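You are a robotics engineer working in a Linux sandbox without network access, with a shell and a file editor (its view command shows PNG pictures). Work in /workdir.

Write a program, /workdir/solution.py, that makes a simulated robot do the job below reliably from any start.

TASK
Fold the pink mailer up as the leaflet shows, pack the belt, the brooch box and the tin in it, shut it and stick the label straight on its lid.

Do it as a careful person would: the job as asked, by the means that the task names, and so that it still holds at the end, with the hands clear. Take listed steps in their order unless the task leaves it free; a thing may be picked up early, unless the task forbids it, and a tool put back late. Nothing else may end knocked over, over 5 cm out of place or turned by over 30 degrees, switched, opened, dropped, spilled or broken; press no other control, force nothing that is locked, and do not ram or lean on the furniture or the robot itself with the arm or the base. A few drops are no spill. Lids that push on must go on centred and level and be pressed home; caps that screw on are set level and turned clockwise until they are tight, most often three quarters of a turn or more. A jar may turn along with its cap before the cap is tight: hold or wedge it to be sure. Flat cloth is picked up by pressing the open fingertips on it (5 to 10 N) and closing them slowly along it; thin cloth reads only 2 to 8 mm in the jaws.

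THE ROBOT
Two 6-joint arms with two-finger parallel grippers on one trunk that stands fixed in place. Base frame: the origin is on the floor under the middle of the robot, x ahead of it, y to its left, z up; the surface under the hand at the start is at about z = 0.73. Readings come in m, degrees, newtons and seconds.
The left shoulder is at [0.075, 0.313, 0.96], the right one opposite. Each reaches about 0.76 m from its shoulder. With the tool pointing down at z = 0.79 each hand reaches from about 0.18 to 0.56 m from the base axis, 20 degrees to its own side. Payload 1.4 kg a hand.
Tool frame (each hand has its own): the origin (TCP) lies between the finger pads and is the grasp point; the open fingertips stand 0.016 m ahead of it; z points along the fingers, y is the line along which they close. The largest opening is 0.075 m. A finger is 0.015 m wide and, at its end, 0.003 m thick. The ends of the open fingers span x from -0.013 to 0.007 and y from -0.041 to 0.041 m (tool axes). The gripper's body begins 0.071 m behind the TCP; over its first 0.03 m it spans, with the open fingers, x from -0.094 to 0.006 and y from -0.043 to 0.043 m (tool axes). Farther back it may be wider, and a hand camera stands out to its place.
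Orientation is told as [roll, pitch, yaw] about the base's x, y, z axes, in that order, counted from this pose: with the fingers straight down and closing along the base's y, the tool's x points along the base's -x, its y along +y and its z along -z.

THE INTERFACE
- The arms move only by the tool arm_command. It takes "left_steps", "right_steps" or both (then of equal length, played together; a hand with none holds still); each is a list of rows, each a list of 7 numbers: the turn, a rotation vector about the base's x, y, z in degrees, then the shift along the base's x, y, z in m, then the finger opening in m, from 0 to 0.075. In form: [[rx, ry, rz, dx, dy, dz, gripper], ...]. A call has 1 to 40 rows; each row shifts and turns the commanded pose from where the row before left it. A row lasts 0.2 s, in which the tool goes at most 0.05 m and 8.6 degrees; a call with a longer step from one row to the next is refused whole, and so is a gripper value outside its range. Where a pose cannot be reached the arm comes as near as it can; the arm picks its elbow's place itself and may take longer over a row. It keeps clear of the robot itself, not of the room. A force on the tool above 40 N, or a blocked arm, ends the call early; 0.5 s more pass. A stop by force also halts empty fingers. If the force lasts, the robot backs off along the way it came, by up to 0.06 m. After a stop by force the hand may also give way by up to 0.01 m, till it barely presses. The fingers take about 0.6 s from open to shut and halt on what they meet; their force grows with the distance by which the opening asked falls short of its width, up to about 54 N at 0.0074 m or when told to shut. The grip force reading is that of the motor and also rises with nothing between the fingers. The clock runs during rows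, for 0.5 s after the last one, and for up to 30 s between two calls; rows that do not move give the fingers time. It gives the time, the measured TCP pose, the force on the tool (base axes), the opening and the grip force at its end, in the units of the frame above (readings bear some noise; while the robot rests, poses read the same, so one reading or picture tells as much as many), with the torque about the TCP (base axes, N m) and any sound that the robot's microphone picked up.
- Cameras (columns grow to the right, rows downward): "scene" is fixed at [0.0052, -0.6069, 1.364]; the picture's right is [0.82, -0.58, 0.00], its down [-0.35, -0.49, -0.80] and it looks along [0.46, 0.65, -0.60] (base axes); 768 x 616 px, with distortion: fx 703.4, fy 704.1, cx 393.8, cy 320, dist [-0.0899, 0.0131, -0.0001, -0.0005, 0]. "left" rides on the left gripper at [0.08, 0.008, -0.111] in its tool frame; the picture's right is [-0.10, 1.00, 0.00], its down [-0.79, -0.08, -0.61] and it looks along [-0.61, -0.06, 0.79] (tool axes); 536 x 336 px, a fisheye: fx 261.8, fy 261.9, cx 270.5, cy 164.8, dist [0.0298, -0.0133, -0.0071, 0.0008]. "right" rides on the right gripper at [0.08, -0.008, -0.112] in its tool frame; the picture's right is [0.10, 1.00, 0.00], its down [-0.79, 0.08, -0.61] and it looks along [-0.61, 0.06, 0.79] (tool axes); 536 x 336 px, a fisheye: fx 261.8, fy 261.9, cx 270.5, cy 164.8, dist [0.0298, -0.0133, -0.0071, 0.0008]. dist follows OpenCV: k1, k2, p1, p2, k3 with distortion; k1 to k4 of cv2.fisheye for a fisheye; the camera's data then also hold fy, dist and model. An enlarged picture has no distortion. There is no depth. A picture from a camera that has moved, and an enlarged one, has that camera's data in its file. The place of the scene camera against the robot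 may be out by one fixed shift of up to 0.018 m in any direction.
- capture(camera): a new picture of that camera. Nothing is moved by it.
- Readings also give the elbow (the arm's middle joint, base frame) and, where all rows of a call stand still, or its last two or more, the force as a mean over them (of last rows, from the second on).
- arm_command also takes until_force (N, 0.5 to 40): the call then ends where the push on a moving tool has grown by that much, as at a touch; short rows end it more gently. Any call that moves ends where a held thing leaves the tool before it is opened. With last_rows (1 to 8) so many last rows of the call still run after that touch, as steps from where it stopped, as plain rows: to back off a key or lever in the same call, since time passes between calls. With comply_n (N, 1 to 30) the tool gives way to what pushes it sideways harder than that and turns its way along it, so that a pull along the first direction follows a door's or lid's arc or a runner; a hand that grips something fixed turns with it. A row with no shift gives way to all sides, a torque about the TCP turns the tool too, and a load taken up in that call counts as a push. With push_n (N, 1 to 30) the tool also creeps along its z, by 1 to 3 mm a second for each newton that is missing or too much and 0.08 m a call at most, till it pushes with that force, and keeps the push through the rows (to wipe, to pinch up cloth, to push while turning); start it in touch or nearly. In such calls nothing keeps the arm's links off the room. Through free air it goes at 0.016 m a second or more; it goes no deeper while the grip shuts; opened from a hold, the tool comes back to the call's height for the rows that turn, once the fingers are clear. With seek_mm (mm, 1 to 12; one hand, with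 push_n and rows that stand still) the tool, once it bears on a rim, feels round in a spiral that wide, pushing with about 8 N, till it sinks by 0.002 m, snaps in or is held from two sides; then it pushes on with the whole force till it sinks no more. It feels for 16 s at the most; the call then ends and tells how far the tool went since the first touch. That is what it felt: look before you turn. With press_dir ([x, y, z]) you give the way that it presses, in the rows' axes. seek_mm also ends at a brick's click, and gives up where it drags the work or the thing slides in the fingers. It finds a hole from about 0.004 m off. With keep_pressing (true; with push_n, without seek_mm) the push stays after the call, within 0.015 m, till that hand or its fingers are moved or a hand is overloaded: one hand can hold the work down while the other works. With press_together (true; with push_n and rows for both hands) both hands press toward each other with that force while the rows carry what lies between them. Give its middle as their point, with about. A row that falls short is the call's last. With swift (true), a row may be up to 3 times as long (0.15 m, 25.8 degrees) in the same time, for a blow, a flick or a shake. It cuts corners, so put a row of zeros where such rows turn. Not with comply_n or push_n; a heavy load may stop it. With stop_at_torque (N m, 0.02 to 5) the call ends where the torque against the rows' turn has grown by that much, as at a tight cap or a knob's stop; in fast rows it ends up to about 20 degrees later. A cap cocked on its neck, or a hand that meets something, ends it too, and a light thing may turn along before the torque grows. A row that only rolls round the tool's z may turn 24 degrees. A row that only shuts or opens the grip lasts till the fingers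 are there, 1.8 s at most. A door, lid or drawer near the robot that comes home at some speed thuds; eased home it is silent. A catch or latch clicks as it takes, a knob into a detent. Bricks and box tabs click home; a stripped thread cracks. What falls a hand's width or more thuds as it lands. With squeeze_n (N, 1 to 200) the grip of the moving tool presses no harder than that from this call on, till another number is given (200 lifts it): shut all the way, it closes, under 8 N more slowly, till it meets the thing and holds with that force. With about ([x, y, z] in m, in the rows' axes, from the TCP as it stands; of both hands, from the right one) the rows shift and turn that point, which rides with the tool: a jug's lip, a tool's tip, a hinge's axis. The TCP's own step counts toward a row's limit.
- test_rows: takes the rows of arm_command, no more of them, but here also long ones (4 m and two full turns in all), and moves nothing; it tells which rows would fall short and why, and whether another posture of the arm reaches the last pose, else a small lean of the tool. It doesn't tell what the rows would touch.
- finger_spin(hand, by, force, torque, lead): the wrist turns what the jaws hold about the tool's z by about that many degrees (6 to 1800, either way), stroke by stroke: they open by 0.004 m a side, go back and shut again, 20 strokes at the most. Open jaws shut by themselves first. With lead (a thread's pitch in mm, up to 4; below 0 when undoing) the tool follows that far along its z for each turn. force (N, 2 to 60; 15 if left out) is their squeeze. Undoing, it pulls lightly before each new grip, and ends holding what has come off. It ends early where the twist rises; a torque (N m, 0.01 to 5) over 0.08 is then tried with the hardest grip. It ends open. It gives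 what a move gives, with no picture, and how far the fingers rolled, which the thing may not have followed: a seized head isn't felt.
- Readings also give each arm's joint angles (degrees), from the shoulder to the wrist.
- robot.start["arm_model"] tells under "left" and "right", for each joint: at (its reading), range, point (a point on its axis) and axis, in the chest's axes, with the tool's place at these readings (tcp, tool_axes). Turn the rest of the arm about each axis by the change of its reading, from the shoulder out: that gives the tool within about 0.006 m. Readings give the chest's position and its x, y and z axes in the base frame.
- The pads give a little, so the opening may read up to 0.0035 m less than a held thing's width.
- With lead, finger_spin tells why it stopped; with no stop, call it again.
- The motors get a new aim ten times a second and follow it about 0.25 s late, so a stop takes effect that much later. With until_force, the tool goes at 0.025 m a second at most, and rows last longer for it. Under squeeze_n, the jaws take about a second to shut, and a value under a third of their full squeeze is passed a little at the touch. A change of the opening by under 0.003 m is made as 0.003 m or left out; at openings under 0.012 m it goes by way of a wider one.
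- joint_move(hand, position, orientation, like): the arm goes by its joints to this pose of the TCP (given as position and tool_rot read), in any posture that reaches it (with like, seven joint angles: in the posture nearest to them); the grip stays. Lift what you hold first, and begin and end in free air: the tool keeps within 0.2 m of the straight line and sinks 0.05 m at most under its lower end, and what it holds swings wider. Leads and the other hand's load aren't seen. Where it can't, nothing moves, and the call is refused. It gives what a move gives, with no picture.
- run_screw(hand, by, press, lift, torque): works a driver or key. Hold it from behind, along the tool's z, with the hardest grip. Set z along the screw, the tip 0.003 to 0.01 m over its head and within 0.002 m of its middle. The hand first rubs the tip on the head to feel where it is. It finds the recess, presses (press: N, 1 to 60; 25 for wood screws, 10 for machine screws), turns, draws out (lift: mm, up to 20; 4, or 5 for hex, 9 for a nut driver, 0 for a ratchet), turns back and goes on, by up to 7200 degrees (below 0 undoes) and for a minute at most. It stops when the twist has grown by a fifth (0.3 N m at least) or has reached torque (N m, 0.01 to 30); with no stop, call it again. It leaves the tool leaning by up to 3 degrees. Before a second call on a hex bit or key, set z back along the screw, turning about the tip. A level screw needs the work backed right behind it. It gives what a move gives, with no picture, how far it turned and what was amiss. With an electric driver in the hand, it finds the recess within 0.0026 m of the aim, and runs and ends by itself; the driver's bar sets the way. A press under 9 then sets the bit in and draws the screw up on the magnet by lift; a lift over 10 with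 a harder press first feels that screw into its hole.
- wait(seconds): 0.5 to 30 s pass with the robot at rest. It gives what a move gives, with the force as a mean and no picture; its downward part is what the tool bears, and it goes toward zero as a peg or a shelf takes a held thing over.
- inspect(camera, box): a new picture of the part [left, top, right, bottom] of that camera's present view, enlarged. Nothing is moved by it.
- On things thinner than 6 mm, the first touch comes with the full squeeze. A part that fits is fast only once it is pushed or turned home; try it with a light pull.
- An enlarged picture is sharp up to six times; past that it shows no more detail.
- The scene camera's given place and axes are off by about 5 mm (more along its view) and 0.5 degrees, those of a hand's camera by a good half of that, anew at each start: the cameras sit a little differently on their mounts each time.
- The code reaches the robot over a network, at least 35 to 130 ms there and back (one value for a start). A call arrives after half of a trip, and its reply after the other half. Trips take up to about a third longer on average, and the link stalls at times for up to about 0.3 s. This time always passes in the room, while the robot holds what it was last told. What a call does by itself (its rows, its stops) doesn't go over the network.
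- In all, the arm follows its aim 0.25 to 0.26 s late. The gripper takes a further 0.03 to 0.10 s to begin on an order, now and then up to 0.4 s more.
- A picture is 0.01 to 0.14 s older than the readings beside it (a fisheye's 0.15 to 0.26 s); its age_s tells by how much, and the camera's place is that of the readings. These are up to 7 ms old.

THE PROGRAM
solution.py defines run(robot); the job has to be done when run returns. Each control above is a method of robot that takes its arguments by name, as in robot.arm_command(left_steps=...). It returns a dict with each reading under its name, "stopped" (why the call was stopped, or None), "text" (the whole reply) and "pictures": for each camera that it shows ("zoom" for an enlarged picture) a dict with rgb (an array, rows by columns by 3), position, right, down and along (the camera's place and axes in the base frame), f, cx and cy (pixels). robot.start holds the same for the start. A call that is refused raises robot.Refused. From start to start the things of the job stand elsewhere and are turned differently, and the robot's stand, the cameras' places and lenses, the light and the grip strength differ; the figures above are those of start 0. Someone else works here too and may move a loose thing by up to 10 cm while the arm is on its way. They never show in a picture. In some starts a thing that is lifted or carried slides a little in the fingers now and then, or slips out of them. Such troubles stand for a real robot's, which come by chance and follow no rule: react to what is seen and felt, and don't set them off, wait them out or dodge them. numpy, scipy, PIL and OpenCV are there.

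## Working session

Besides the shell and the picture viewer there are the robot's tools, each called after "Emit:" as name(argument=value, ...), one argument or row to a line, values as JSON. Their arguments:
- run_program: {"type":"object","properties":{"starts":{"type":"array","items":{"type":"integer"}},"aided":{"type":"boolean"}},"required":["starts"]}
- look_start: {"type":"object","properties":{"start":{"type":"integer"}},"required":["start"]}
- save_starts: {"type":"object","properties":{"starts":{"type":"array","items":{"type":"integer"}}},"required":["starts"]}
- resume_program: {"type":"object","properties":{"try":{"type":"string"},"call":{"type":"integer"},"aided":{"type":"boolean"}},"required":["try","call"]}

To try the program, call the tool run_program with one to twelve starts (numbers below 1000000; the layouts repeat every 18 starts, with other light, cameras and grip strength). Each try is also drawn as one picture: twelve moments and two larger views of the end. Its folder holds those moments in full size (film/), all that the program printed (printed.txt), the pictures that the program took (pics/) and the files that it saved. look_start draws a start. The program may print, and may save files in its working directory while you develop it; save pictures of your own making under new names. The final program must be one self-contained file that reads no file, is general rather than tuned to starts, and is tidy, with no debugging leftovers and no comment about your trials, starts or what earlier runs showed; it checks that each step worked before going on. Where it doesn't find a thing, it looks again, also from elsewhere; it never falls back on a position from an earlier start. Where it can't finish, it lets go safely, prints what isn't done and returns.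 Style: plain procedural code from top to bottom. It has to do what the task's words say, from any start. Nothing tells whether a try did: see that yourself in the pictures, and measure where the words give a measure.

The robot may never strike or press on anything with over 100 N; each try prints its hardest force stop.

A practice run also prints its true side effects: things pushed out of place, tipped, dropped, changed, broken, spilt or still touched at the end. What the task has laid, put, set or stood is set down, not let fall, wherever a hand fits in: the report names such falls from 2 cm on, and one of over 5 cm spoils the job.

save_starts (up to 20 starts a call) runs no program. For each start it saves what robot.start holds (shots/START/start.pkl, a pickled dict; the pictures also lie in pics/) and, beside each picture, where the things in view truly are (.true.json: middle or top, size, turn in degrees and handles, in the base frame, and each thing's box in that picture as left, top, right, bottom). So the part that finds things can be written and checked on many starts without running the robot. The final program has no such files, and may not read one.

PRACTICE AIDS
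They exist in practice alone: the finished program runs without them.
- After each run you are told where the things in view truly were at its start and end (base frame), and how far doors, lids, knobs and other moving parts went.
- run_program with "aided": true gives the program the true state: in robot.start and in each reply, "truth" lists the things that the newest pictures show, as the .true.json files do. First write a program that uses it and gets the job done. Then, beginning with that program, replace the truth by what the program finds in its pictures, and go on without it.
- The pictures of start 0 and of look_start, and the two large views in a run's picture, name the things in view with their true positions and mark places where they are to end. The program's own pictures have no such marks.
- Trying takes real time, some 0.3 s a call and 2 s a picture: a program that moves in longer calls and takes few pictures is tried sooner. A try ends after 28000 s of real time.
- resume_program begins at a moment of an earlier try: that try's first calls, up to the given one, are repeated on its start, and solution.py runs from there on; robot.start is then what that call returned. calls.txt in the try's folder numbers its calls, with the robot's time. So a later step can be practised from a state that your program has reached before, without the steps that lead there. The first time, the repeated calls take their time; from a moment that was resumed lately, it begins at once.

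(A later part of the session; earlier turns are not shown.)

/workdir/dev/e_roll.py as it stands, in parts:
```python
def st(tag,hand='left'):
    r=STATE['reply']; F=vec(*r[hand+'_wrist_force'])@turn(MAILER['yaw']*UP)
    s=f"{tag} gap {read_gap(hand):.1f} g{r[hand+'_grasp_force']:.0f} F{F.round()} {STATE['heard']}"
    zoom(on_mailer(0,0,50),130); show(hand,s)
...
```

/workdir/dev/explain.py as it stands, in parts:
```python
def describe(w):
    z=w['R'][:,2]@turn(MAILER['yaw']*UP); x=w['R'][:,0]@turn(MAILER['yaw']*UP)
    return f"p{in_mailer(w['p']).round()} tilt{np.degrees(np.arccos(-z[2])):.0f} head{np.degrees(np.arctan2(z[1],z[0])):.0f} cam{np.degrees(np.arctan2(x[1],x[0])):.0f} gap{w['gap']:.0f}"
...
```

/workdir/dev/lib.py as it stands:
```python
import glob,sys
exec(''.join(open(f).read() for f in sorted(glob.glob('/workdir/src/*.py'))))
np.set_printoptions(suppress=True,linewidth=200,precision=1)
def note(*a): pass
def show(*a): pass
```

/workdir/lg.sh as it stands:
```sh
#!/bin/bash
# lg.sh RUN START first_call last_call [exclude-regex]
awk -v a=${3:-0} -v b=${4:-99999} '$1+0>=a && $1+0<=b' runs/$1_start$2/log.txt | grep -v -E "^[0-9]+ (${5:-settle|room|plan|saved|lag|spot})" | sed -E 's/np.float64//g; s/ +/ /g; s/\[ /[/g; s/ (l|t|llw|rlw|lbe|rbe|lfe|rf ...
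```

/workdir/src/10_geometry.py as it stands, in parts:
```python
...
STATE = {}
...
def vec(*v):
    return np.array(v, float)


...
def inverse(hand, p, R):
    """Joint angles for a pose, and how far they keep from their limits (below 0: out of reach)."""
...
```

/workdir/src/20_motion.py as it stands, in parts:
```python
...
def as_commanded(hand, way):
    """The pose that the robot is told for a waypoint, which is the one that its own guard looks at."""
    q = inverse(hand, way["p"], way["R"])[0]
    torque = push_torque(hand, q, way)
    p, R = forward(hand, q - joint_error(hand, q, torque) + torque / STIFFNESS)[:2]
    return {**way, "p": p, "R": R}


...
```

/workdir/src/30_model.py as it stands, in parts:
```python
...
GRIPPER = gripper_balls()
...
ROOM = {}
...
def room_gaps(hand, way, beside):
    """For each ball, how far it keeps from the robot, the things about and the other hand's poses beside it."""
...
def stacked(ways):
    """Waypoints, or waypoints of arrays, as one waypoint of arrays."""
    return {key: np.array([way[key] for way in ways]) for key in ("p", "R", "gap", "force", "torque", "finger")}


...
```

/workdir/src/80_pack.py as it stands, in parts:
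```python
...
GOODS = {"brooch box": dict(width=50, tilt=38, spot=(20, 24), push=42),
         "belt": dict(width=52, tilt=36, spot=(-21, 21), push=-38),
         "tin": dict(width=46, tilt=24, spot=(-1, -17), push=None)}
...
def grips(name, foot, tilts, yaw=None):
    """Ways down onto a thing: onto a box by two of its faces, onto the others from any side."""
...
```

```bash
cd /workdir; for s in 28 31 33; do echo "== $s"; W=150 ./lg.sh 077 $s 1 1400 'settle|saved|^[0-9]+ lag|no view' | awk '/do_back_wall/{f=1} /do_right_ears/{f=0} f' | grep -vE "^[0-9]+ (room|hold|press|dragged)" | sed -E 's/ aim \[[^]]*\]//; s/\| err[^|]*\|//' | cut -c1-135 | head -34; done
```

```text
== 28
359 ===== 2 do_back_wall t=401 real=393
359 place 0.4 [358.3 -16. 730.3] -87.4 0
375 pinched 2.5 r is [38.6 -59.8 35.5] M[354 -26 732] -89 t0 fw=79
390 rocked r is [44.1 -51.1 51.4] M[357 -26 753] -89 t10 fw=89 riw=1 row=3 rwt=6
413 first l is [-45.5 47.5 181. ] M[355 -30 731] -92 t0 fw=80 rwt=1
431 swept l is [-54.5 -35.2 38.3] M[357 -29 732] -92 t0 fw=80
462 LOOK 6 c=0.97 moved 2.8,1.7,-2.9 fw:79 bw:0 l:-1  M[357 -29 732] -92 t0
462 place 0.0 [360.2 -18.8 730.3] -90.4 0
480 pinched 2.5 r is [35.8 -58.9 37.9] M[358 -29 732] -92 t0 fw=79
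501 rocked r is [42. -49.7 53.4] M[360 -29 753] -91 t9 fw=89 riw=1 row=3 rwt=6
524 first l is [-45. 49.1 180.7] M[359 -33 731] -94 t0 fw=80 rwt=1
542 swept l is [-54.3 -33.9 38.4] M[361 -31 732] -94 t0 fw=80
573 LOOK 6 c=0.97 moved 2.5,4.1,-2.7 fw:79 bw:0 l:-0  M[361 -31 732] -94 t0
573 place 0.8 [364.3 -21.3 730.3] -93.1 0
597 pinched 2.5 r is [37. -59.7 36.3] M[361 -31 732] -94 t0 fw=79
618 rocked r is [43.7 -49.6 52. ] M[364 -33 754] -94 t10 fw=89 riw=1 row=3 rwt=6
641 first l is [-47.1 47.6 180.2] M[363 -41 731] -99 t0 fw=80 rbe=2 rwt=1
659 swept l is [-54.3 -34.2 38.1] M[365 -39 732] -99 t0 fw=80
690 LOOK 6 c=0.96 moved 7.7,4.7,-4.9 fw:79 bw:-0 l:-0  M[365 -39 732] -99 t0
690 place 21.0 [358. -15. 730.3] -90.0 0
714 pinched 2.5 r is [37.4 -59. 36.2] M[365 -39 732] -99 t0 fw=79
735 rocked r is [43.9 -48.3 50.7] M[360 -27 751] -91 t9 fw=89 riw=1 row=3 rwt=5
758 first l is [-46.7 49.8 181.5] M[357 -29 731] -94 t0 fw=80 rwt=1
776 swept l is [-54.6 -32.9 38.6] M[358 -29 732] -94 t0 fw=80
807 LOOK 6 c=0.96 moved 3.4,3.5,-2.9 fw:79 bw:0 l:-1  M[358 -28 732] -94 t0
807 place 0.6 [361.5 -18.4 730.3] -92.9 0
829 pinched 2.5 r is [37.8 -60. 35.8] M[358 -28 732] -94 t0 fw=79
850 rocked r is [43.3 -48.7 51.2] M[362 -29 753] -94 t9 fw=89 llw=4 riw=1 row=3 rwt=6
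873 first l is [-47.3 48.9 180.5] M[363 -40 731] -99 t0 bw=1 fw=80 rwt=1
891 swept l is [-55. -31.4 38. ] M[365 -39 732] -100 t0 fw=80
922 LOOK 6 c=0.96 moved 10.7,7.9,-5.6 fw:80 bw:-0 l:0  M[365 -39 733] -100 t1
922 place 21.0 [358. -15. 730.3] -90.0 0
946 pinched 2.3 r is [37. -59. 35.2] M[365 -39 733] -100 t1 bw=1 fw=78
963 rocked r is [45.4 -48.5 50.3] M[359 -28 756] -92 t11 bw=2 fw=89 llw=16 riw=1 row=3 rwt=7
== 31
351 ===== 2 do_back_wall t=412 real=406
351 place 2.5 [367.5 -48. 730.2] -88.3 0
371 pinched 2.5 r is [35.7 -58.3 36.1] M[367 -47 732] -88 t0 fw=80
392 rocked r is [44.1 -49.4 50.3] M[369 -49 753] -88 t9 bw=-1 fw=89 riw=1 row=3 rwt=6
415 first l is [-43.1 47.8 177.9] M[365 -57 731] -92 t0 fw=81 riw=1 rwt=1
433 swept l is [-50.9 -33.7 35.9] M[367 -56 732] -92 t0 fw=81
464 LOOK 6 c=0.97 moved 9.4,0.8,-4.1 fw:80 bw:0 l:-1  M[367 -56 732] -92 t0 fw=81
464 place 21.9 [358. -30. 730.2] -90.0 0
484 pinched 2.4 r is [37.8 -60.2 35.6] M[366 -56 732] -92 t0 fw=80
499 rocked r is [43. -49.8 50.7] M[359 -29 754] -90 t10 fw=89 riw=1 row=3 rwt=6
522 first l is [-43.8 46.7 178.2] M[356 -33 731] -93 t0 fw=81 rwt=1
540 swept l is [-52.4 -35.2 36. ] M[357 -32 732] -93 t0 fw=81
571 LOOK 6 c=0.97 moved 3.4,1.1,-3.7 fw:80 bw:-0 l:0  M[357 -32 732] -93 t0
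571 place 1.4 [359.1 -33.4 730.2] -93.7 0
589 pinched 2.2 r is [40. -61.9 34. ] M[354 -32 732] -93 t0 fw=80
610 rocked r is [45.3 -51.8 47.5] M[359 -34 752] -93 t9 bw=-1 fw=89 riw=1 row=3 rwt=5
633 first l is [-44.3 47.1 178.4] M[354 -40 731] -97 t0 fw=81 rwt=1
651 swept l is [-52.7 -32. 36.3] M[354 -40 732] -97 t0 fw=81
682 LOOK 6 c=0.97 moved 7.4,-2.3,-3.7 fw:80 bw:-1 l:1  M[354 -40 732] -97 t0
682 place 21.1 [358. -30. 730.2] -90.0 0
706 pinched 2.4 r is [36.6 -59.7 35. ] M[353 -39 732] -97 t0 fw=80
721 rocked r is [44.9 -49.8 49.9] M[359 -32 753] -90 t10 fw=89 riw=1 row=3 rwt=6
744 first l is [-50. 55.8 175.4] M[360 -38 731] -93 t0 bw=91 fw=81 llw=12 l=7
762 swept l is [-39.7 -8.3 54.6] M[360 -37 732] -93 t0 fw=81 llw=12 l=10 rbe=-10
793 LOOK 6 c=0.88 moved 8.2,4.5,-3.4 fw:80 bw:81 l:2  M[360 -37 732] -93 t0
== 33
307 ===== 2 do_back_wall t=356 real=341
307 place 45.5 [382. -30. 730.4] -98.0 0
331 pinched 2.3 r is [38. -60. 35.1] M[384 -115 732] -79 t0 fw=82
352 rocked r is [46.7 -54.3 50.5] M[394 -30 753] -98 t9 fw=90 riw=1 row=3 rwt=6
373 first l is [-44.1 49.8 179.6] M[394 -29 731] -100 t0 fw=82 rwt=1
391 swept l is [-50.5 -32.9 33.6] M[395 -29 732] -100 t0 fw=82
422 LOOK 6 c=0.97 moved 3.6,1.3,-2.7 fw:82 bw:-0 l:-0  M[395 -29 732] -100 t0
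422 place 23.3 [382.8 -33.7 730.4] -100.7 0
434 pinched 2.3 r is [37.6 -58.1 35.3] M[397 -30 732] -100 t0 fw=82
455 rocked r is [45.5 -52.8 50.8] M[397 -33 754] -101 t10 fw=89 riw=1 row=3 rwt=6
476 first l is [-52.3 57.6 174.1] M[398 -31 736] -102 t5 bw=85 fw=82 low=3 l=8
494 swept l is [-38.1 -8.4 54.6] M[396 -32 735] -102 t2 bw=142 fw=82 lbe=-13 l=12 rbe=-13 riw=1 row=2
525 LOOK 6 c=0.88 moved 4.9,2.2,-1.9 fw:80 bw:81 l:3  M[396 -32 736] -102 t2 riw=1 row=2
```

```bash
cd /workdir; cat >> tmp/q.py <<'E'
E
cat > dev/st.py <<'E'
import pickle,glob
exec(open('/workdir/dev/lib.py').read()); exec(open('/workdir/dev/explain.py').read())
def load(run,call):
    S=pickle.load(open(glob.glob(f'/workdir/runs/{run}*')[0]+f'/state_{call}.pkl','rb'))
    for k,v in S['g'].items():
        if k in globals(): globals()[k].clear(); globals()[k].update(v)
E
cat > tmp/q.py <<'E'
exec(open('/workdir/dev/st.py').read())
load('077_start38',1169)
STATE["at work on"] = ("tray", *GOODS); ROOM.pop('belt'); ROOM.pop('brooch box')
for foot in (vec(188,490,736),vec(197,491,736),vec(175,490,736)):
    res=[]
    for p in grips('belt',foot,range(0,53,4)):
        s=stacked(p); o=as_commanded('left',s)
        ik=min(inverse('left',s['p'],s['R'])[1].min(),inverse('left',o['p'],o['R'])[1].min())
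        res.append((max(20-room_gaps('left',s,[]).min(),24-2*ik),ik,room_gaps('left',s,[]).min(1),int(room_gaps('left',s,[]).min(0).argmin()),describe(p[2])))
    for r in sorted(res,key=lambda r:r[0])[:3]: print(foot,*r)
print(GRIPPER)
E
python3 tmp/q.py | cut -c1-200
```

```text
[188. 490. 736.] 18.681463072835925 34.12768121249957 [4.7 1.5 1.3] 43 p[-520.  -67.   12.] tilt0 head0 cam-120 gap72
[188. 490. 736.] 23.721755948597988 35.7269024410019 [16.1 14.2 -3.7] 74 p[-520.  -67.   12.] tilt0 head0 cam-110 gap72
[188. 490. 736.] 25.01072189914143 32.30370051969973 [ 0.1 -4.8 -5. ] 43 p[-520.  -67.   12.] tilt4 head60 cam-120 gap72
[197. 491. 736.] 7.614067788489976 35.8528991659102 [17.8 15.  12.4] 74 p[-518.  -58.   12.] tilt0 head0 cam-120 gap72
[197. 491. 736.] 11.594461528906976 33.91833934560381 [13.1  8.6  8.4] 43 p[-518.  -58.   12.] tilt4 head60 cam-120 gap72
[197. 491. 736.] 17.557428844745516 34.12668753544844 [6.7 2.7 2.4] 43 p[-518.  -58.   12.] tilt0 head0 cam-130 gap72
[175. 490. 736.] 25.405414470999077 33.6030344271046 [-3.2 -5.2 -5.4] 43 p[-523.  -80.   12.] tilt0 head0 cam-110 gap72
[175. 490. 736.] 28.7343021074376 38.6422337281883 [-3.6 -0.3 -8.7] 74 p[-523.  -80.   12.] tilt0 head0 cam-30 gap72
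[175. 490. 736.] 29.496108634994812 38.94805449907685 [ 6.2  4.7 -9.5] 74 p[-523.  -80.   12.] tilt0 head0 cam-40 gap72
[[   4.4    1.6   -3.     1.6    1. ]
 [   4.4   -1.6   -3.     1.6   -1. ]
 [  -7.3    1.6   -3.     1.6    1. ]
 [  -7.3   -1.6   -3.     1.6   -1. ]
 [   3.7    2.3  -10.     2.3    1. ]
 [   3.7   -2.3  -10.     2.3   -1. ]
 [  -4.8    2.3  -10.     2.3    1. ]
 [  -4.8   -2.3  -10.     2.3   -1. ]
 [ -13.3    2.3  -10.     2.3    1. ]
 [ -13.3   -2.3  -10.     2.3   -1. ]
 [   2.6    3.4  -19.     3.4    1. ]
 [   2.6   -3.4  -19.     3.4   -1. ]
 [  -9.1    3.4  -19.     3.4    1. ]
 [  -9.1   -3.4  -19.     3.4   -1. ]
 [ -20.9    3.4  -19.     3.4    1. ]
 [ -20.9   -3.4  -19.     3.4   -1. ]
 [   1.     5.   -30.     5.     1. ]
 [   1.    -5.   -30.     5.    -1. ]
 [  -9.3    5.   -30.     5.     1. ]
 [  -9.3   -5.   -30.     5.    -1. ]
 [ -19.5    5.   -30.     5.     1. ]
 [ -19.5   -5.   -30.     5.    -1. ]
 [ -29.8    5.   -30.     5.     1. ]
 [ -29.8   -5.   -30.     5.    -1. ]
 [  -1.5    7.5  -42.     7.5    1. ]
 [  -1.5   -7.5  -42.     7.5   -1. ]
 [ -14.     7.5  -42.     7.5    1. ]
 [ -14.    -7.5  -42.     7.5   -1. ]
 [ -26.4    7.5  -42.     7.5    1. ]
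 [ -26.4   -7.5  -42.     7.5   -1. ]
 [ -38.9    7.5  -42.     7.5    1. ]
 [ -38.9   -7.5  -42.     7.5   -1. ]
 [  -4.5   10.5  -55.    10.5    1. ]
 [  -4.5  -10.5  -55.    10.5   -1. ]
 [ -16.4   10.5  -55.    10.5    1. ]
 [ -16.4  -10.5  -55.    10.5   -1. ]
 [ -28.4   10.5  -55.    10.5    1. ]
 [ -28.4  -10.5  -55.    10.5   -1. ]
 [ -40.3   10.5  -55.    10.5    1. ]
 [ -40.3  -10.5  -55.    10.5   -1. ]
 [ -52.3   10.5  -55.    10.5    1. ]
 [ -52.3  -10.5  -55.    10.5   -1. ]
 [  -7.5   13.5  -70.    13.5    1. ]
 [  -7.5  -13.5  -70.    13.5   -1. ]
 [ -19.3   13.5  -70.    13.5    1. ]
 [ -19.3  -13.5  -70.    13.5   -1. ]
 [ -31.2   13.5  -70.    13.5    1. ]
 [ -31.2  -13.5  -70.    13.5   -1. ]
 [ -43.    13.5  -70.    13.5    1. ]
 [ -43.   -13.5  -70.    13.5   -1. ]
 [ -54.9   13.5  -70.    13.5    1. ]
 [ -54.9  -13.5  -70.    13.5   -1. ]
 [ -66.7   13.5  -70.    13.5    1. ]
 [ -66.7  -13.5  -70.    13.5   -1. ]
 [ -78.5   13.5  -70.    13.5    1. ]
 [ -78.5  -13.5  -70.    13.5   -1. ]
 [  -9.   -27.  -102.    17.     0. ]
 [  -9.     0.  -102.    17.     0. ]
 [  -9.    27.  -102.    17.     0. ]
 [ -33.   -27.  -102.    17.     0. ]
 [ -33.     0.  -102.    17.     0. ]
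 [ -33.    27.  -102.    17.     0. ]
 [ -56.   -27.  -102.    17.     0. ]
 [ -56.     0.  -102.    17.     0. ]
 [ -56.    27.  -102.    17.     0. ]
 [ -79.   -27.  -102.    17.     0. ]
 [ -79.     0.  -102.    17.     0. ]
 [ -79.    27.  -102.    17.     0. ]
 [ -44.5    0.  -130.    36.     0. ]
 [ -44.5    0.  -155.    36.     0. ]
 [ -44.5    0.  -182.    36.     0. ]
 [   5.     0.  -140.    12.     0. ]
 [  30.     0.  -140.    12.     0. ]
 [  55.     0.  -140.    12.     0. ]
 [  84.     0.  -135.    24.     0. ]]
```

```bash
cd /workdir; wc -l src/*.py; cat build.sh; ls runs | tail -20
```

```text
   155 src/10_geometry.py
   203 src/20_motion.py
   359 src/30_model.py
   263 src/40_vision.py
   187 src/44_fit.py
    45 src/45_look.py
   145 src/47_things.py
    89 src/50_start.py
   193 src/60_moves.py
   177 src/70_place.py
   384 src/75_fold.py
   329 src/80_pack.py
    88 src/99_run.py
  2617 total
#!/bin/bash
# build.sh [run call ...]   (STOP=n: stop before step n; EXP="files" are appended)
cd /workdir; R=""
while [ -n "$1" ]; do R="$R('$(ls -d /workdir/runs/$1*|head -1)',$2),"; shift 2; done
(cat src/*.py dev/devlib.py $EXP; echo; echo "RESUME=[$R]; STOP=${STOP-99}"; cat devwrap.py) > solution.py
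074_start27
075_start22
076_start22
077_start28
077_start29
077_start30
077_start31
077_start32
077_start33
077_start34
077_start35
077_start36
077_start37
077_start38
077_start39
078_start30
079_start35
080_start30
081_start30
082_start30
```

```bash
cd /workdir; cat src/75_fold.py
```

```text
# ---------------------------------------------------------------- the front and back walls

def pry_path(x, side):
    """One finger stands on the base, the other on the table just outside the wall's rim; they shut, and the hand rocks."""
    rim, outward = on_mailer(x, -114.7, 0), along_mailer(0, -1, 0)
    R = axes(-cos(2.3) * UP - sin(2.3) * outward, side * cross(outward, UP))
    heel = -int(np.sign(outward @ R[:, 1]))

    def at(lift=0.0, gap=75.0, down=0.0, lean=0.0, share=1.0, angle=0.0, **more):
        way = pose(rim - 71 * outward + (CARD + lift) * UP, turn(angle * cross(outward, UP)) @ R, gap,
                   -down * UP - lean * outward, heel)
        return dict(way, finger=heel * share, **more)

    return [at(25), at(5), at(down=16, share=0.3), at(0, 71, 16, 4, 0.3, shut=55),
            *(at(0, 71 - a / 12, 18 + a / 4, 4, 1, a, shut=55) for a in np.arange(0, 25, 4.0))]


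def pry(hand, path):
    """Bend a flat panel up far enough for a finger to get under it."""
    enter(hand, path)
    move({hand: path[1]}, speed=8)
    settle(hand)
    land(hand, path[2])
    move({hand: path[3]}, speed=2, rest=4, squeeze_n=12)
    move({hand: path[4:]}, spin=3)
    snap(hand); show(hand, f"pried {read_gap(hand):.1f}")  #dev
    way = shifted(path[-1], shut=75)
    ARM[hand]["way_out"] = []
    move({hand: [way, way, slack(way), slack(way, 8), shifted(path[0], 18 * UP)]}, speed=8, push=6, squeeze_n=200)


def front_pries():
    return [pry_path(x, side) for x in (35, -35) for side in (1, -1)]


def front_sweep(x, tilt, swing, side, start):
    """A finger's pad takes the front wall by its rim and carries it over."""
    R = slanted(tilt, 90 + swing, 90 * side)
    finger = int(np.sign(R[:, 1] @ along_mailer(0, -1, 0)))

    def at(angle, away=0.0, inward=0.0, onward=0.0):
        out, ahead = along_mailer(0, -cos(angle), sin(angle)), along_mailer(0, sin(angle), cos(angle))
        rim = on_mailer(x, -54, CARD / 2) + 60.7 * out - CARD / 2 * ahead
        beyond = along_mailer(0, sin(tilt), -cos(tilt)) if angle < 90 - tilt else -out
        depth = min(np.interp(angle, (9, 45), (9.5, 16)), ((rim - MAILER["place"])[2] - 2) / cos(tilt))
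        return pose(rim + depth * beyond + along_mailer(0, -away, 0),
                    slanted(tilt + np.interp(angle, (90, 140), (0, 14)), 90 + swing, 90 * side),
                    np.interp(angle, (60, 100), (75, 30)), onward * ahead - inward * out, finger)

    bite = np.interp(start, (20, 45), (5, 0))
    return [shifted(at(start, 12), 25 * UP), at(start, 12), at(start, 1), at(start, 0, bite),
            *(at(a, 0, np.interp(a, (20, 45), (4, 0)), 2.5) for a in (*np.arange(start + 6, 143, 8), 148))]


def front_sweeps(hand, start):
    s = SIDE[hand]
    return (front_sweep(s * x, tilt, s * swing, side, start) for tilt in (25, 20, 16) for x in (25, -25, 50, -50)
            for swing in (0, 15) for side in (1, -1))


def raise_front_wall():
    """One hand pries the wall up and then carries it over, while the other one holds the base."""
    start, hands = float(fold("front wall")), HANDS[::-1]
    options = [[work(hand, front_pries())] * (start < 5)
               + [work(hand, front_sweeps(hand, max(start, 9)), presses(other(hand), (0, 30), 18))] for hand in hands]
    supported, toll = ([(-35, -127, 0), (35, -127, 0)], 150) if start < 5 else (BASE_CORNERS, 900)
    place, yaw, number = find_place(options, supported, toll)
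    hand = hands[number]
    if not is_here(place, yaw):
        drag(place, yaw)
    elif start < 5:
        pry(hand, roomiest(hand, front_pries()))
        MAILER["folds"]["front wall"] = 9.0
    else:
        sweep_front_wall(hand, best_path(options[number][-1]))


def sweep_front_wall(hand, path):
    x = in_mailer(path[0]["p"])[0]
    enter(hand, path)
    hold(other(hand), [(x, 30), (0.5 * x, 30), (-0.3 * x, 30)], path[::3] + path[-1:], [{"front wall": a} for a in (90, 120, 142)], 18, (0,))
    move({hand: path[1]}, speed=5)
    settle(hand)
    move({hand: path[2:4]}, speed=3, push=2)
    snap(hand); show(hand, "touch", path[0]["finger"])  #dev
    follow(hand, path[4:], on_mailer(0, -54, CARD / 2), along_mailer(-1, 0, 0), 4)
    pause(5)
    closeup(); show(hand, "swept", path[0]["finger"])  #dev
    back = [way for way in path[::-1] if in_mailer(contact(way))[1] > -75]
    release(hand, back + [shifted(back[-1], 45 * UP)])
    MAILER["folds"]["front wall"] = 82.0


def back_sweep(s, pitches, swings, last_reach, start):
    """The shut fingers slide flat under the lid's far end and carry the lid, and with it the back wall, over."""
    def at(angle, x, force=0.7):
        r = np.interp(angle, (0, 30, 120, 138), (186, 188, 178, last_reach))
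        pitch, swing = (np.interp(angle, (50, 130), values) for values in (pitches, swings))
        return pose(on_mailer(s * x, 54 + r * cos(angle), max(6, r * sin(angle))),
                    tool((-s * cos(pitch) * cos(swing), cos(pitch) * sin(swing), -sin(pitch)), (-s * sin(swing), -cos(swing), 0)),
                    0, force * along_mailer(0, -sin(angle), cos(angle)))

    begin = max(0, start - 14)
    angles = [a for a in (*range(10, 131, 10), 138) if a > begin]
    return [shifted(at(begin, 95, 0), 30 * UP if start < 20 else along_mailer(50 * s, 0, 0)), at(begin, 95, 0), at(begin, 54, 0),
            *(at(a, np.interp(a, (0, 30), (54, 45))) for a in angles), at(142, 45, 2), at(146, 45, 3)]


def back_sweeps(hand, start):
    return (back_sweep(SIDE[hand], (pitch, last[0]), (swing, last[1]), reach, start) for reach in (85, 105)
            for pitch in (30, 26, 34) for swing in (15, 25, 35, 45) for last in ((55, 0), (50, 15), (65, 15)))


def back_work(hand, start):
    return work(hand, back_sweeps(hand, start), presses(other(hand), (-160 * SIDE[hand], 0), 16))


def tip_up(hand, angle, path):
    """The other hand, which has pinched a wall, tips the mailer up on this hand's side while this one goes along a path."""
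    s, holder = SIDE[hand], other(hand)
    grip, tip, pivot = slack(ARM[holder]["aim"]), turn(angle * along_mailer(0, -s, 0)), on_mailer(-s * 88, 0, 0)
    move({holder: [grip, dict(grip, p=pivot + tip @ (grip["p"] - pivot), R=tip @ grip["R"])]}, spin=2.5)
    closeup(); show(holder, "rocked")  #dev
    move({hand: path}, speed=8, rest=0)


def raise_back_wall():
    """One hand tips the blank by its front wall; the other one gets under the lid and carries the back wall over by it."""
    start = fold("back wall") + 0.6 * fold("lid")
    flat = bool(start < 15)
    options = [front_holds([other(hand)]) * flat + [back_work(hand, start)] for hand in HANDS]
    place, yaw, number = find_place(options, BASE_CORNERS, 20 if flat else 900)
    hand = HANDS[number]
    if flat or not is_here(place, yaw):
        able = hands_for_front()
        if not able:
            return drag(place, yaw)
        if hold_front([other(hand)] if other(hand) in able else able, place, yaw) == hand or not flat:
            return
    sweep_back_wall(hand, best_path(back_work(hand, start)), start < 30)


def sweep_back_wall(hand, path, unbroken):
    """The lid's weight and the crease's spring are too much for a hold on a side flap, until the crease has been broken."""
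    holder, s = other(hand), SIDE[other(hand)]
    angles = np.array([angle_of(*(in_mailer(way["p"])[1:] - (54, 0))) for way in path])
    enter(hand, path)
    if unbroken:
        first, grip = [way for way, angle in zip(path, angles) if angle < 95], ARM[holder]["aim"]
        move({hand: path[1]}, speed=6)
        settle(hand)
        if ARM[holder]["way_out"]:
            tip_up(hand, 12, path[2])
            move({holder: grip}, spin=2)
            release(holder)
        hold(holder, [(0, -10), (30 * s, -10)], first[::3] + first[-1:], [{"back wall": a, "lid": 6} for a in (70, 86)], 16)
        move({hand: path[2]}, speed=4, rest=0)
        move({hand: first[3:]}, speed=10)
        closeup(); show(hand, "first")  #dev
        move({hand: [slack(way) for way in first[:4:-1]]}, speed=12)
        release(holder)
        MAILER["folds"]["back wall"] = 45.0
    rest = path[6:] if unbroken else path[1:]
    hold(holder, [(s * x, y) for x, y in ((170, 0), (150, 0), (160, -15), (185, -10))], rest[::3] + rest[-1:],
         [{"back wall": a} for a in (70, 90, 110, 125, 140, 150)], 16, (60, 45))
    move({hand: rest}, speed=10)
    pause(5)
    closeup(); show(hand, "swept")  #dev
    back = [way for way, angle in zip(path[2:], angles[2:]) if angle > 62][::-1]
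    release(hand, back + [shifted(back[-1], along_mailer(-70 * s, 0, 20))])
    MAILER["folds"].update({"back wall": 80.0, "lid": 0.0})


# ---------------------------------------------------------------- the ears and the sides

def ear_approaches(hand):
    """Roughly how a hand comes to its ears."""
    s = SIDE[hand]
    for tilt in (45, 34):
        back, front = slanted(tilt, 90 + 120 * s, 105 * s), slanted(34, 90 + 60 * s, 120 * s)
        yield [pose(on_mailer(s * x, y, z), R) for x, y, z, R in ((151, 76, 28, back), (125, 74, 10, back), (125, -72, 12, front))]


def roll_works(hand):
    """Rolling a side and locking it, beside the other hand that holds the mailer."""
    holding = on_back_ear(91, CARD, force=-10 * UP) if hand == "left" else astride("left", 16, 10)
    return [work(hand, [[astride(hand, 18)] * 3], [holding]), work(hand, roll_paths(hand))]


def ear_is_in(name):
    return fold(name) > 78


def ears(hand):
    return [f"{hand} {end} ear" for end in ("front", "back")]


def ears_are_in(hand):
    return all(map(ear_is_in, ears(hand)))


def fold_ears(hand):
    """A hand folds the ears on its own side, while the other one holds the front wall."""
    works = front_holds() + [work(hand, ear_approaches(hand))] + (roll_works(hand) if hand == "left" else [])
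    if hold_front(HANDS if hands_for_front() == [hand] else [other(hand)], *find_place([works])[:2]) == hand:
        return
    bear(other(hand), 10)
    look("back wall")
    for name, y in zip(ears(hand), (-64, 64)):
        if not ear_is_in(name):
            fold_flap(hand, name, (85 * SIDE[hand], y), 160, (1.6, 1.0), 40)


def on_back_ear(wall, gap, **more):
    point = vec(84, 54, CARD / 2) + 28 * vec(0, cos(wall), sin(wall)) + 21 * vec(0, -sin(wall), cos(wall))
    return dict(pose(on_mailer(*point), slanted(wall - 46, 90), gap), **more)


def back_ear_path(wall, gap):
    way = on_back_ear(wall, gap)
    return [shifted(way, 45 * UP - 20 * way["R"][:, 2]), way]


def lean_back_wall(angle):
    """The right hand, which has pinched its back ear, sets the back wall by it and bears down."""
    move({"right": [on_back_ear(a, CARD, shut=0) for a in np.linspace(fold("back wall"), angle, 4)]}, spin=3, rest=0)
    ARM["right"]["way_out"] = back_ear_path(angle, 30)[::-1]
    MAILER["folds"]["back wall"] = angle
    bear("right", 10)


def side_panels(hand):
    return [f"{hand} {part}" for part in ("outer wall", "wall top", "inner wall")]


def side_is_locked(hand):
    outer, top, inner = map(fold, side_panels(hand))
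    return outer > 82 and outer + top + inner > 255


def astride(hand, z, force=0.0, x=84.5, gap=10.0, **more):
    """The fingers on both faces of a side wall, and the palm's edge over its top. An open hand leans away from the other."""
    R = turn(along_mailer(0, SIDE[hand] * (gap - 10) / 6, 0)) @ slanted(48, 90)
    return dict(pose(on_mailer(SIDE[hand] * x, 32, z), R, gap, -force * UP), **more)


def roll_path(hand, forward_tilt, inward_tilt):
    """The outer finger lifts the side flap; the inner one rolls its end over and down."""
    s = SIDE[hand]
    crease = vec(88 * s, 0, CARD / 2)

    def ray(angle):
        return vec(s * cos(angle), 0, sin(angle))

    def way(point, push, angle, force, gap=0.0):
        R = (turn(np.interp(angle, (20, 135, 195, 240), (inward_tilt, 23, 20, 3)) * along_mailer(0, s, 0))
             @ slanted(np.interp(angle, (90, 220), (forward_tilt, 48)), 90))
        point = point - push * (CARD / 2 + np.abs(along_mailer(*push) @ R) @ (4.5, 1.5, 0))
        return pose(on_mailer(*point), R, gap, force * along_mailer(*push), s)

    def lift(angle, r, force=0.8):
        return way(crease + r * ray(angle), ray(angle + 90), angle, force)

    def roll(bend):
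        point = crease + 61.5 * UP + 7 * ray(90 + bend / 2) + 38 * ray(90 + bend) + np.interp(bend, (0, 120), (0, 28)) * Y_AXIS
        return way(point, ray(180 + bend), 90 + bend, 1.5, 94 + np.interp(bend, (90, 140), (12, 0)) - s * point[0])

    return [shifted(lift(14, 158, 0), 15 * UP), lift(14, 148, 0), lift(14, 116, 0),
            *(lift(a, np.interp(a, (20, 90), (116, 100))) for a in (22, 32, 43, 54, 66, 78, 90)),
            *(way(vec(s * x, y, z), ray(180), angle, force) for x, y, z, angle, force in
              ((80, 5, 95, 105, 2), (70, 9, 92, 120, 2.5), (58, 12, 89, 135, 2), (47, 15, 87, 150, 1.5))),
            *(roll(bend) for bend in range(75, 136, 15)), astride(hand, 22, 0, 79, 28)]


def roll_paths(hand):
    return (roll_path(hand, a, b) for a in (35, 25, 45, 15) for b in (30, 20, 40))


def roll_side(hand):
    """The holding hand tips the mailer so that a finger gets under the side flap, which is then rolled over the ears."""
    holder = other(hand)
    path = roomiest(hand, roll_paths(hand), [folded({"lid": 0}, side_panels(hand))])
    grip = ARM[holder]["aim"]
    enter(hand, path)
    tip_up(hand, 13, path[1:3])
    move({holder: [slack(grip), grip], hand: path[3]}, spin=2)
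    move({hand: path[4:16]}, speed=7, rest=0)
    STATE["heard"] = ""
    ARM[hand]["way_out"] = [astride(hand, z, 0, 80, 30) for z in (10, 20, 45, 80)]
    move({hand: path[16:]}, speed=5, squeeze_n=6)
    MAILER["folds"].update(zip(side_panels(hand), (90.0, 70.0, 100.0)))
    closeup(); show(hand, f"rolled {read_gap(hand):.1f}", SIDE[hand])  #dev


def has_clicked():
    return "click" in STATE["heard"]


def press_side(hand, weight):
    """Press on the wall's top, while the fingers squeeze so lightly that the inner wall can slide."""
    for force in (weight, 12, 20):
        if not has_clicked():
            move({hand: astride(hand, 11 if force > 9 else 17, force, shut=0)}, speed=3, push=3, rest=3, squeeze_n=4)
            show(hand, f"lock {force} {read_gap(hand):.1f} {STATE['heard']}")  #dev


def change_walls(weight, to_front):
    """The ear of a wall that leans props up the side's top. The left hand clamps the ears while the right one rights that wall."""
    move({"left": astride("left", 17, weight, shut=0)}, speed=3, rest=3, squeeze_n=200)
    release("right")
    MAILER["folds"]["front wall" if to_front else "back wall"] = 82.0
    pinch("right", roomiest("right", (path[:2] for path in front_pinches("right", MAILER["place"], MAILER["yaw"], 82)), [])
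          if to_front else back_ear_path(82, 34))
    move({"left": ARM["left"]["aim"]}, rest=3, squeeze_n=12)
    if to_front:
        set_front_upright("right", 94)
        bear("right", 10)
    else:
        lean_back_wall(90.0)
    closeup(); show("right", "changed")  #dev


def lock_side(hand):
    """Squeeze the double wall shut, low down, and press on its top till the tabs click into their slots."""
    for attempt in range(4):
        for weight in (0, 3, 6, 9):
            move({hand: astride(hand, 16, weight, 79, 28)}, speed=4)
            if in_mailer(true_pose(hand)[0])[2] < 18.5:
                break
        move({hand: astride(hand, 17, weight, shut=0)}, speed=3, rest=4, squeeze_n=200)
        show(hand, f"squeezed {weight} {read_gap(hand):.1f} {STATE['heard']}")  #dev
        if read_gap(hand) < 11:
            press_side(hand, weight)
            if hand == "left" and not has_clicked():
                change_walls(weight, attempt % 2 == 0)
                press_side(hand, weight)
        move({hand: [astride(hand, 16, 0, 83, 18), astride(hand, 11, 20, 83, 18)]}, speed=3, rest=2, squeeze_n=200)
        closeup(); show(hand, f"pressed {STATE['heard']}")  #dev
        move({hand: astride(hand, 16, 0, 83, 18)}, speed=3, rest=0)
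        if has_clicked():
            STATE["locked"] = STATE["locked"] + [*ears(hand), hand + " inner wall"]
            MAILER["folds"].update(dict.fromkeys(side_panels(hand) + ears(hand) + ["front wall", "back wall"], 90.0))
            return
    raise Failed(f"the {hand} side's tabs did not click")


def fold_left_side():
    if not ears_are_in("left"):
        return fold_ears("left")
    place, yaw, _ = find_place([front_holds(["right"]) + roll_works("left")], toll=400)
    if not is_here(place, yaw):
        return hold_front(HANDS, place, yaw)
    pinch("right", back_ear_path(fold("back wall"), 34))
    # The side flap only passes the lid's wing if the back wall leans out a little.
    lean_back_wall(85.0)
    look(*ears("left"))
    roll_side("left")
    lean_back_wall(90.0)
    lock_side("left")


def hold_left_side():
    way = astride("left", 16, gap=30)
    enter("left", [shifted(way, 64 * UP), way])
    settle("left")
    move({"left": way}, speed=10)
    move({"left": astride("left", 16, shut=0)}, rest=3, squeeze_n=200)
    if not 6 < read_gap("left") < 13:
        raise Failed("the left hand did not get hold of its side wall")
    ARM["left"]["holding"] = True


def fold_right_side():
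    hold_left_side()
    slide("left", *find_place([roll_works("right")])[:2])
    bear("left", 10)
    look()
    roll_side("right")
    lock_side("right")
    release("right")
    go_home("right")
    slide("left", *find_place([closing_works()], toll=20)[:2])
```

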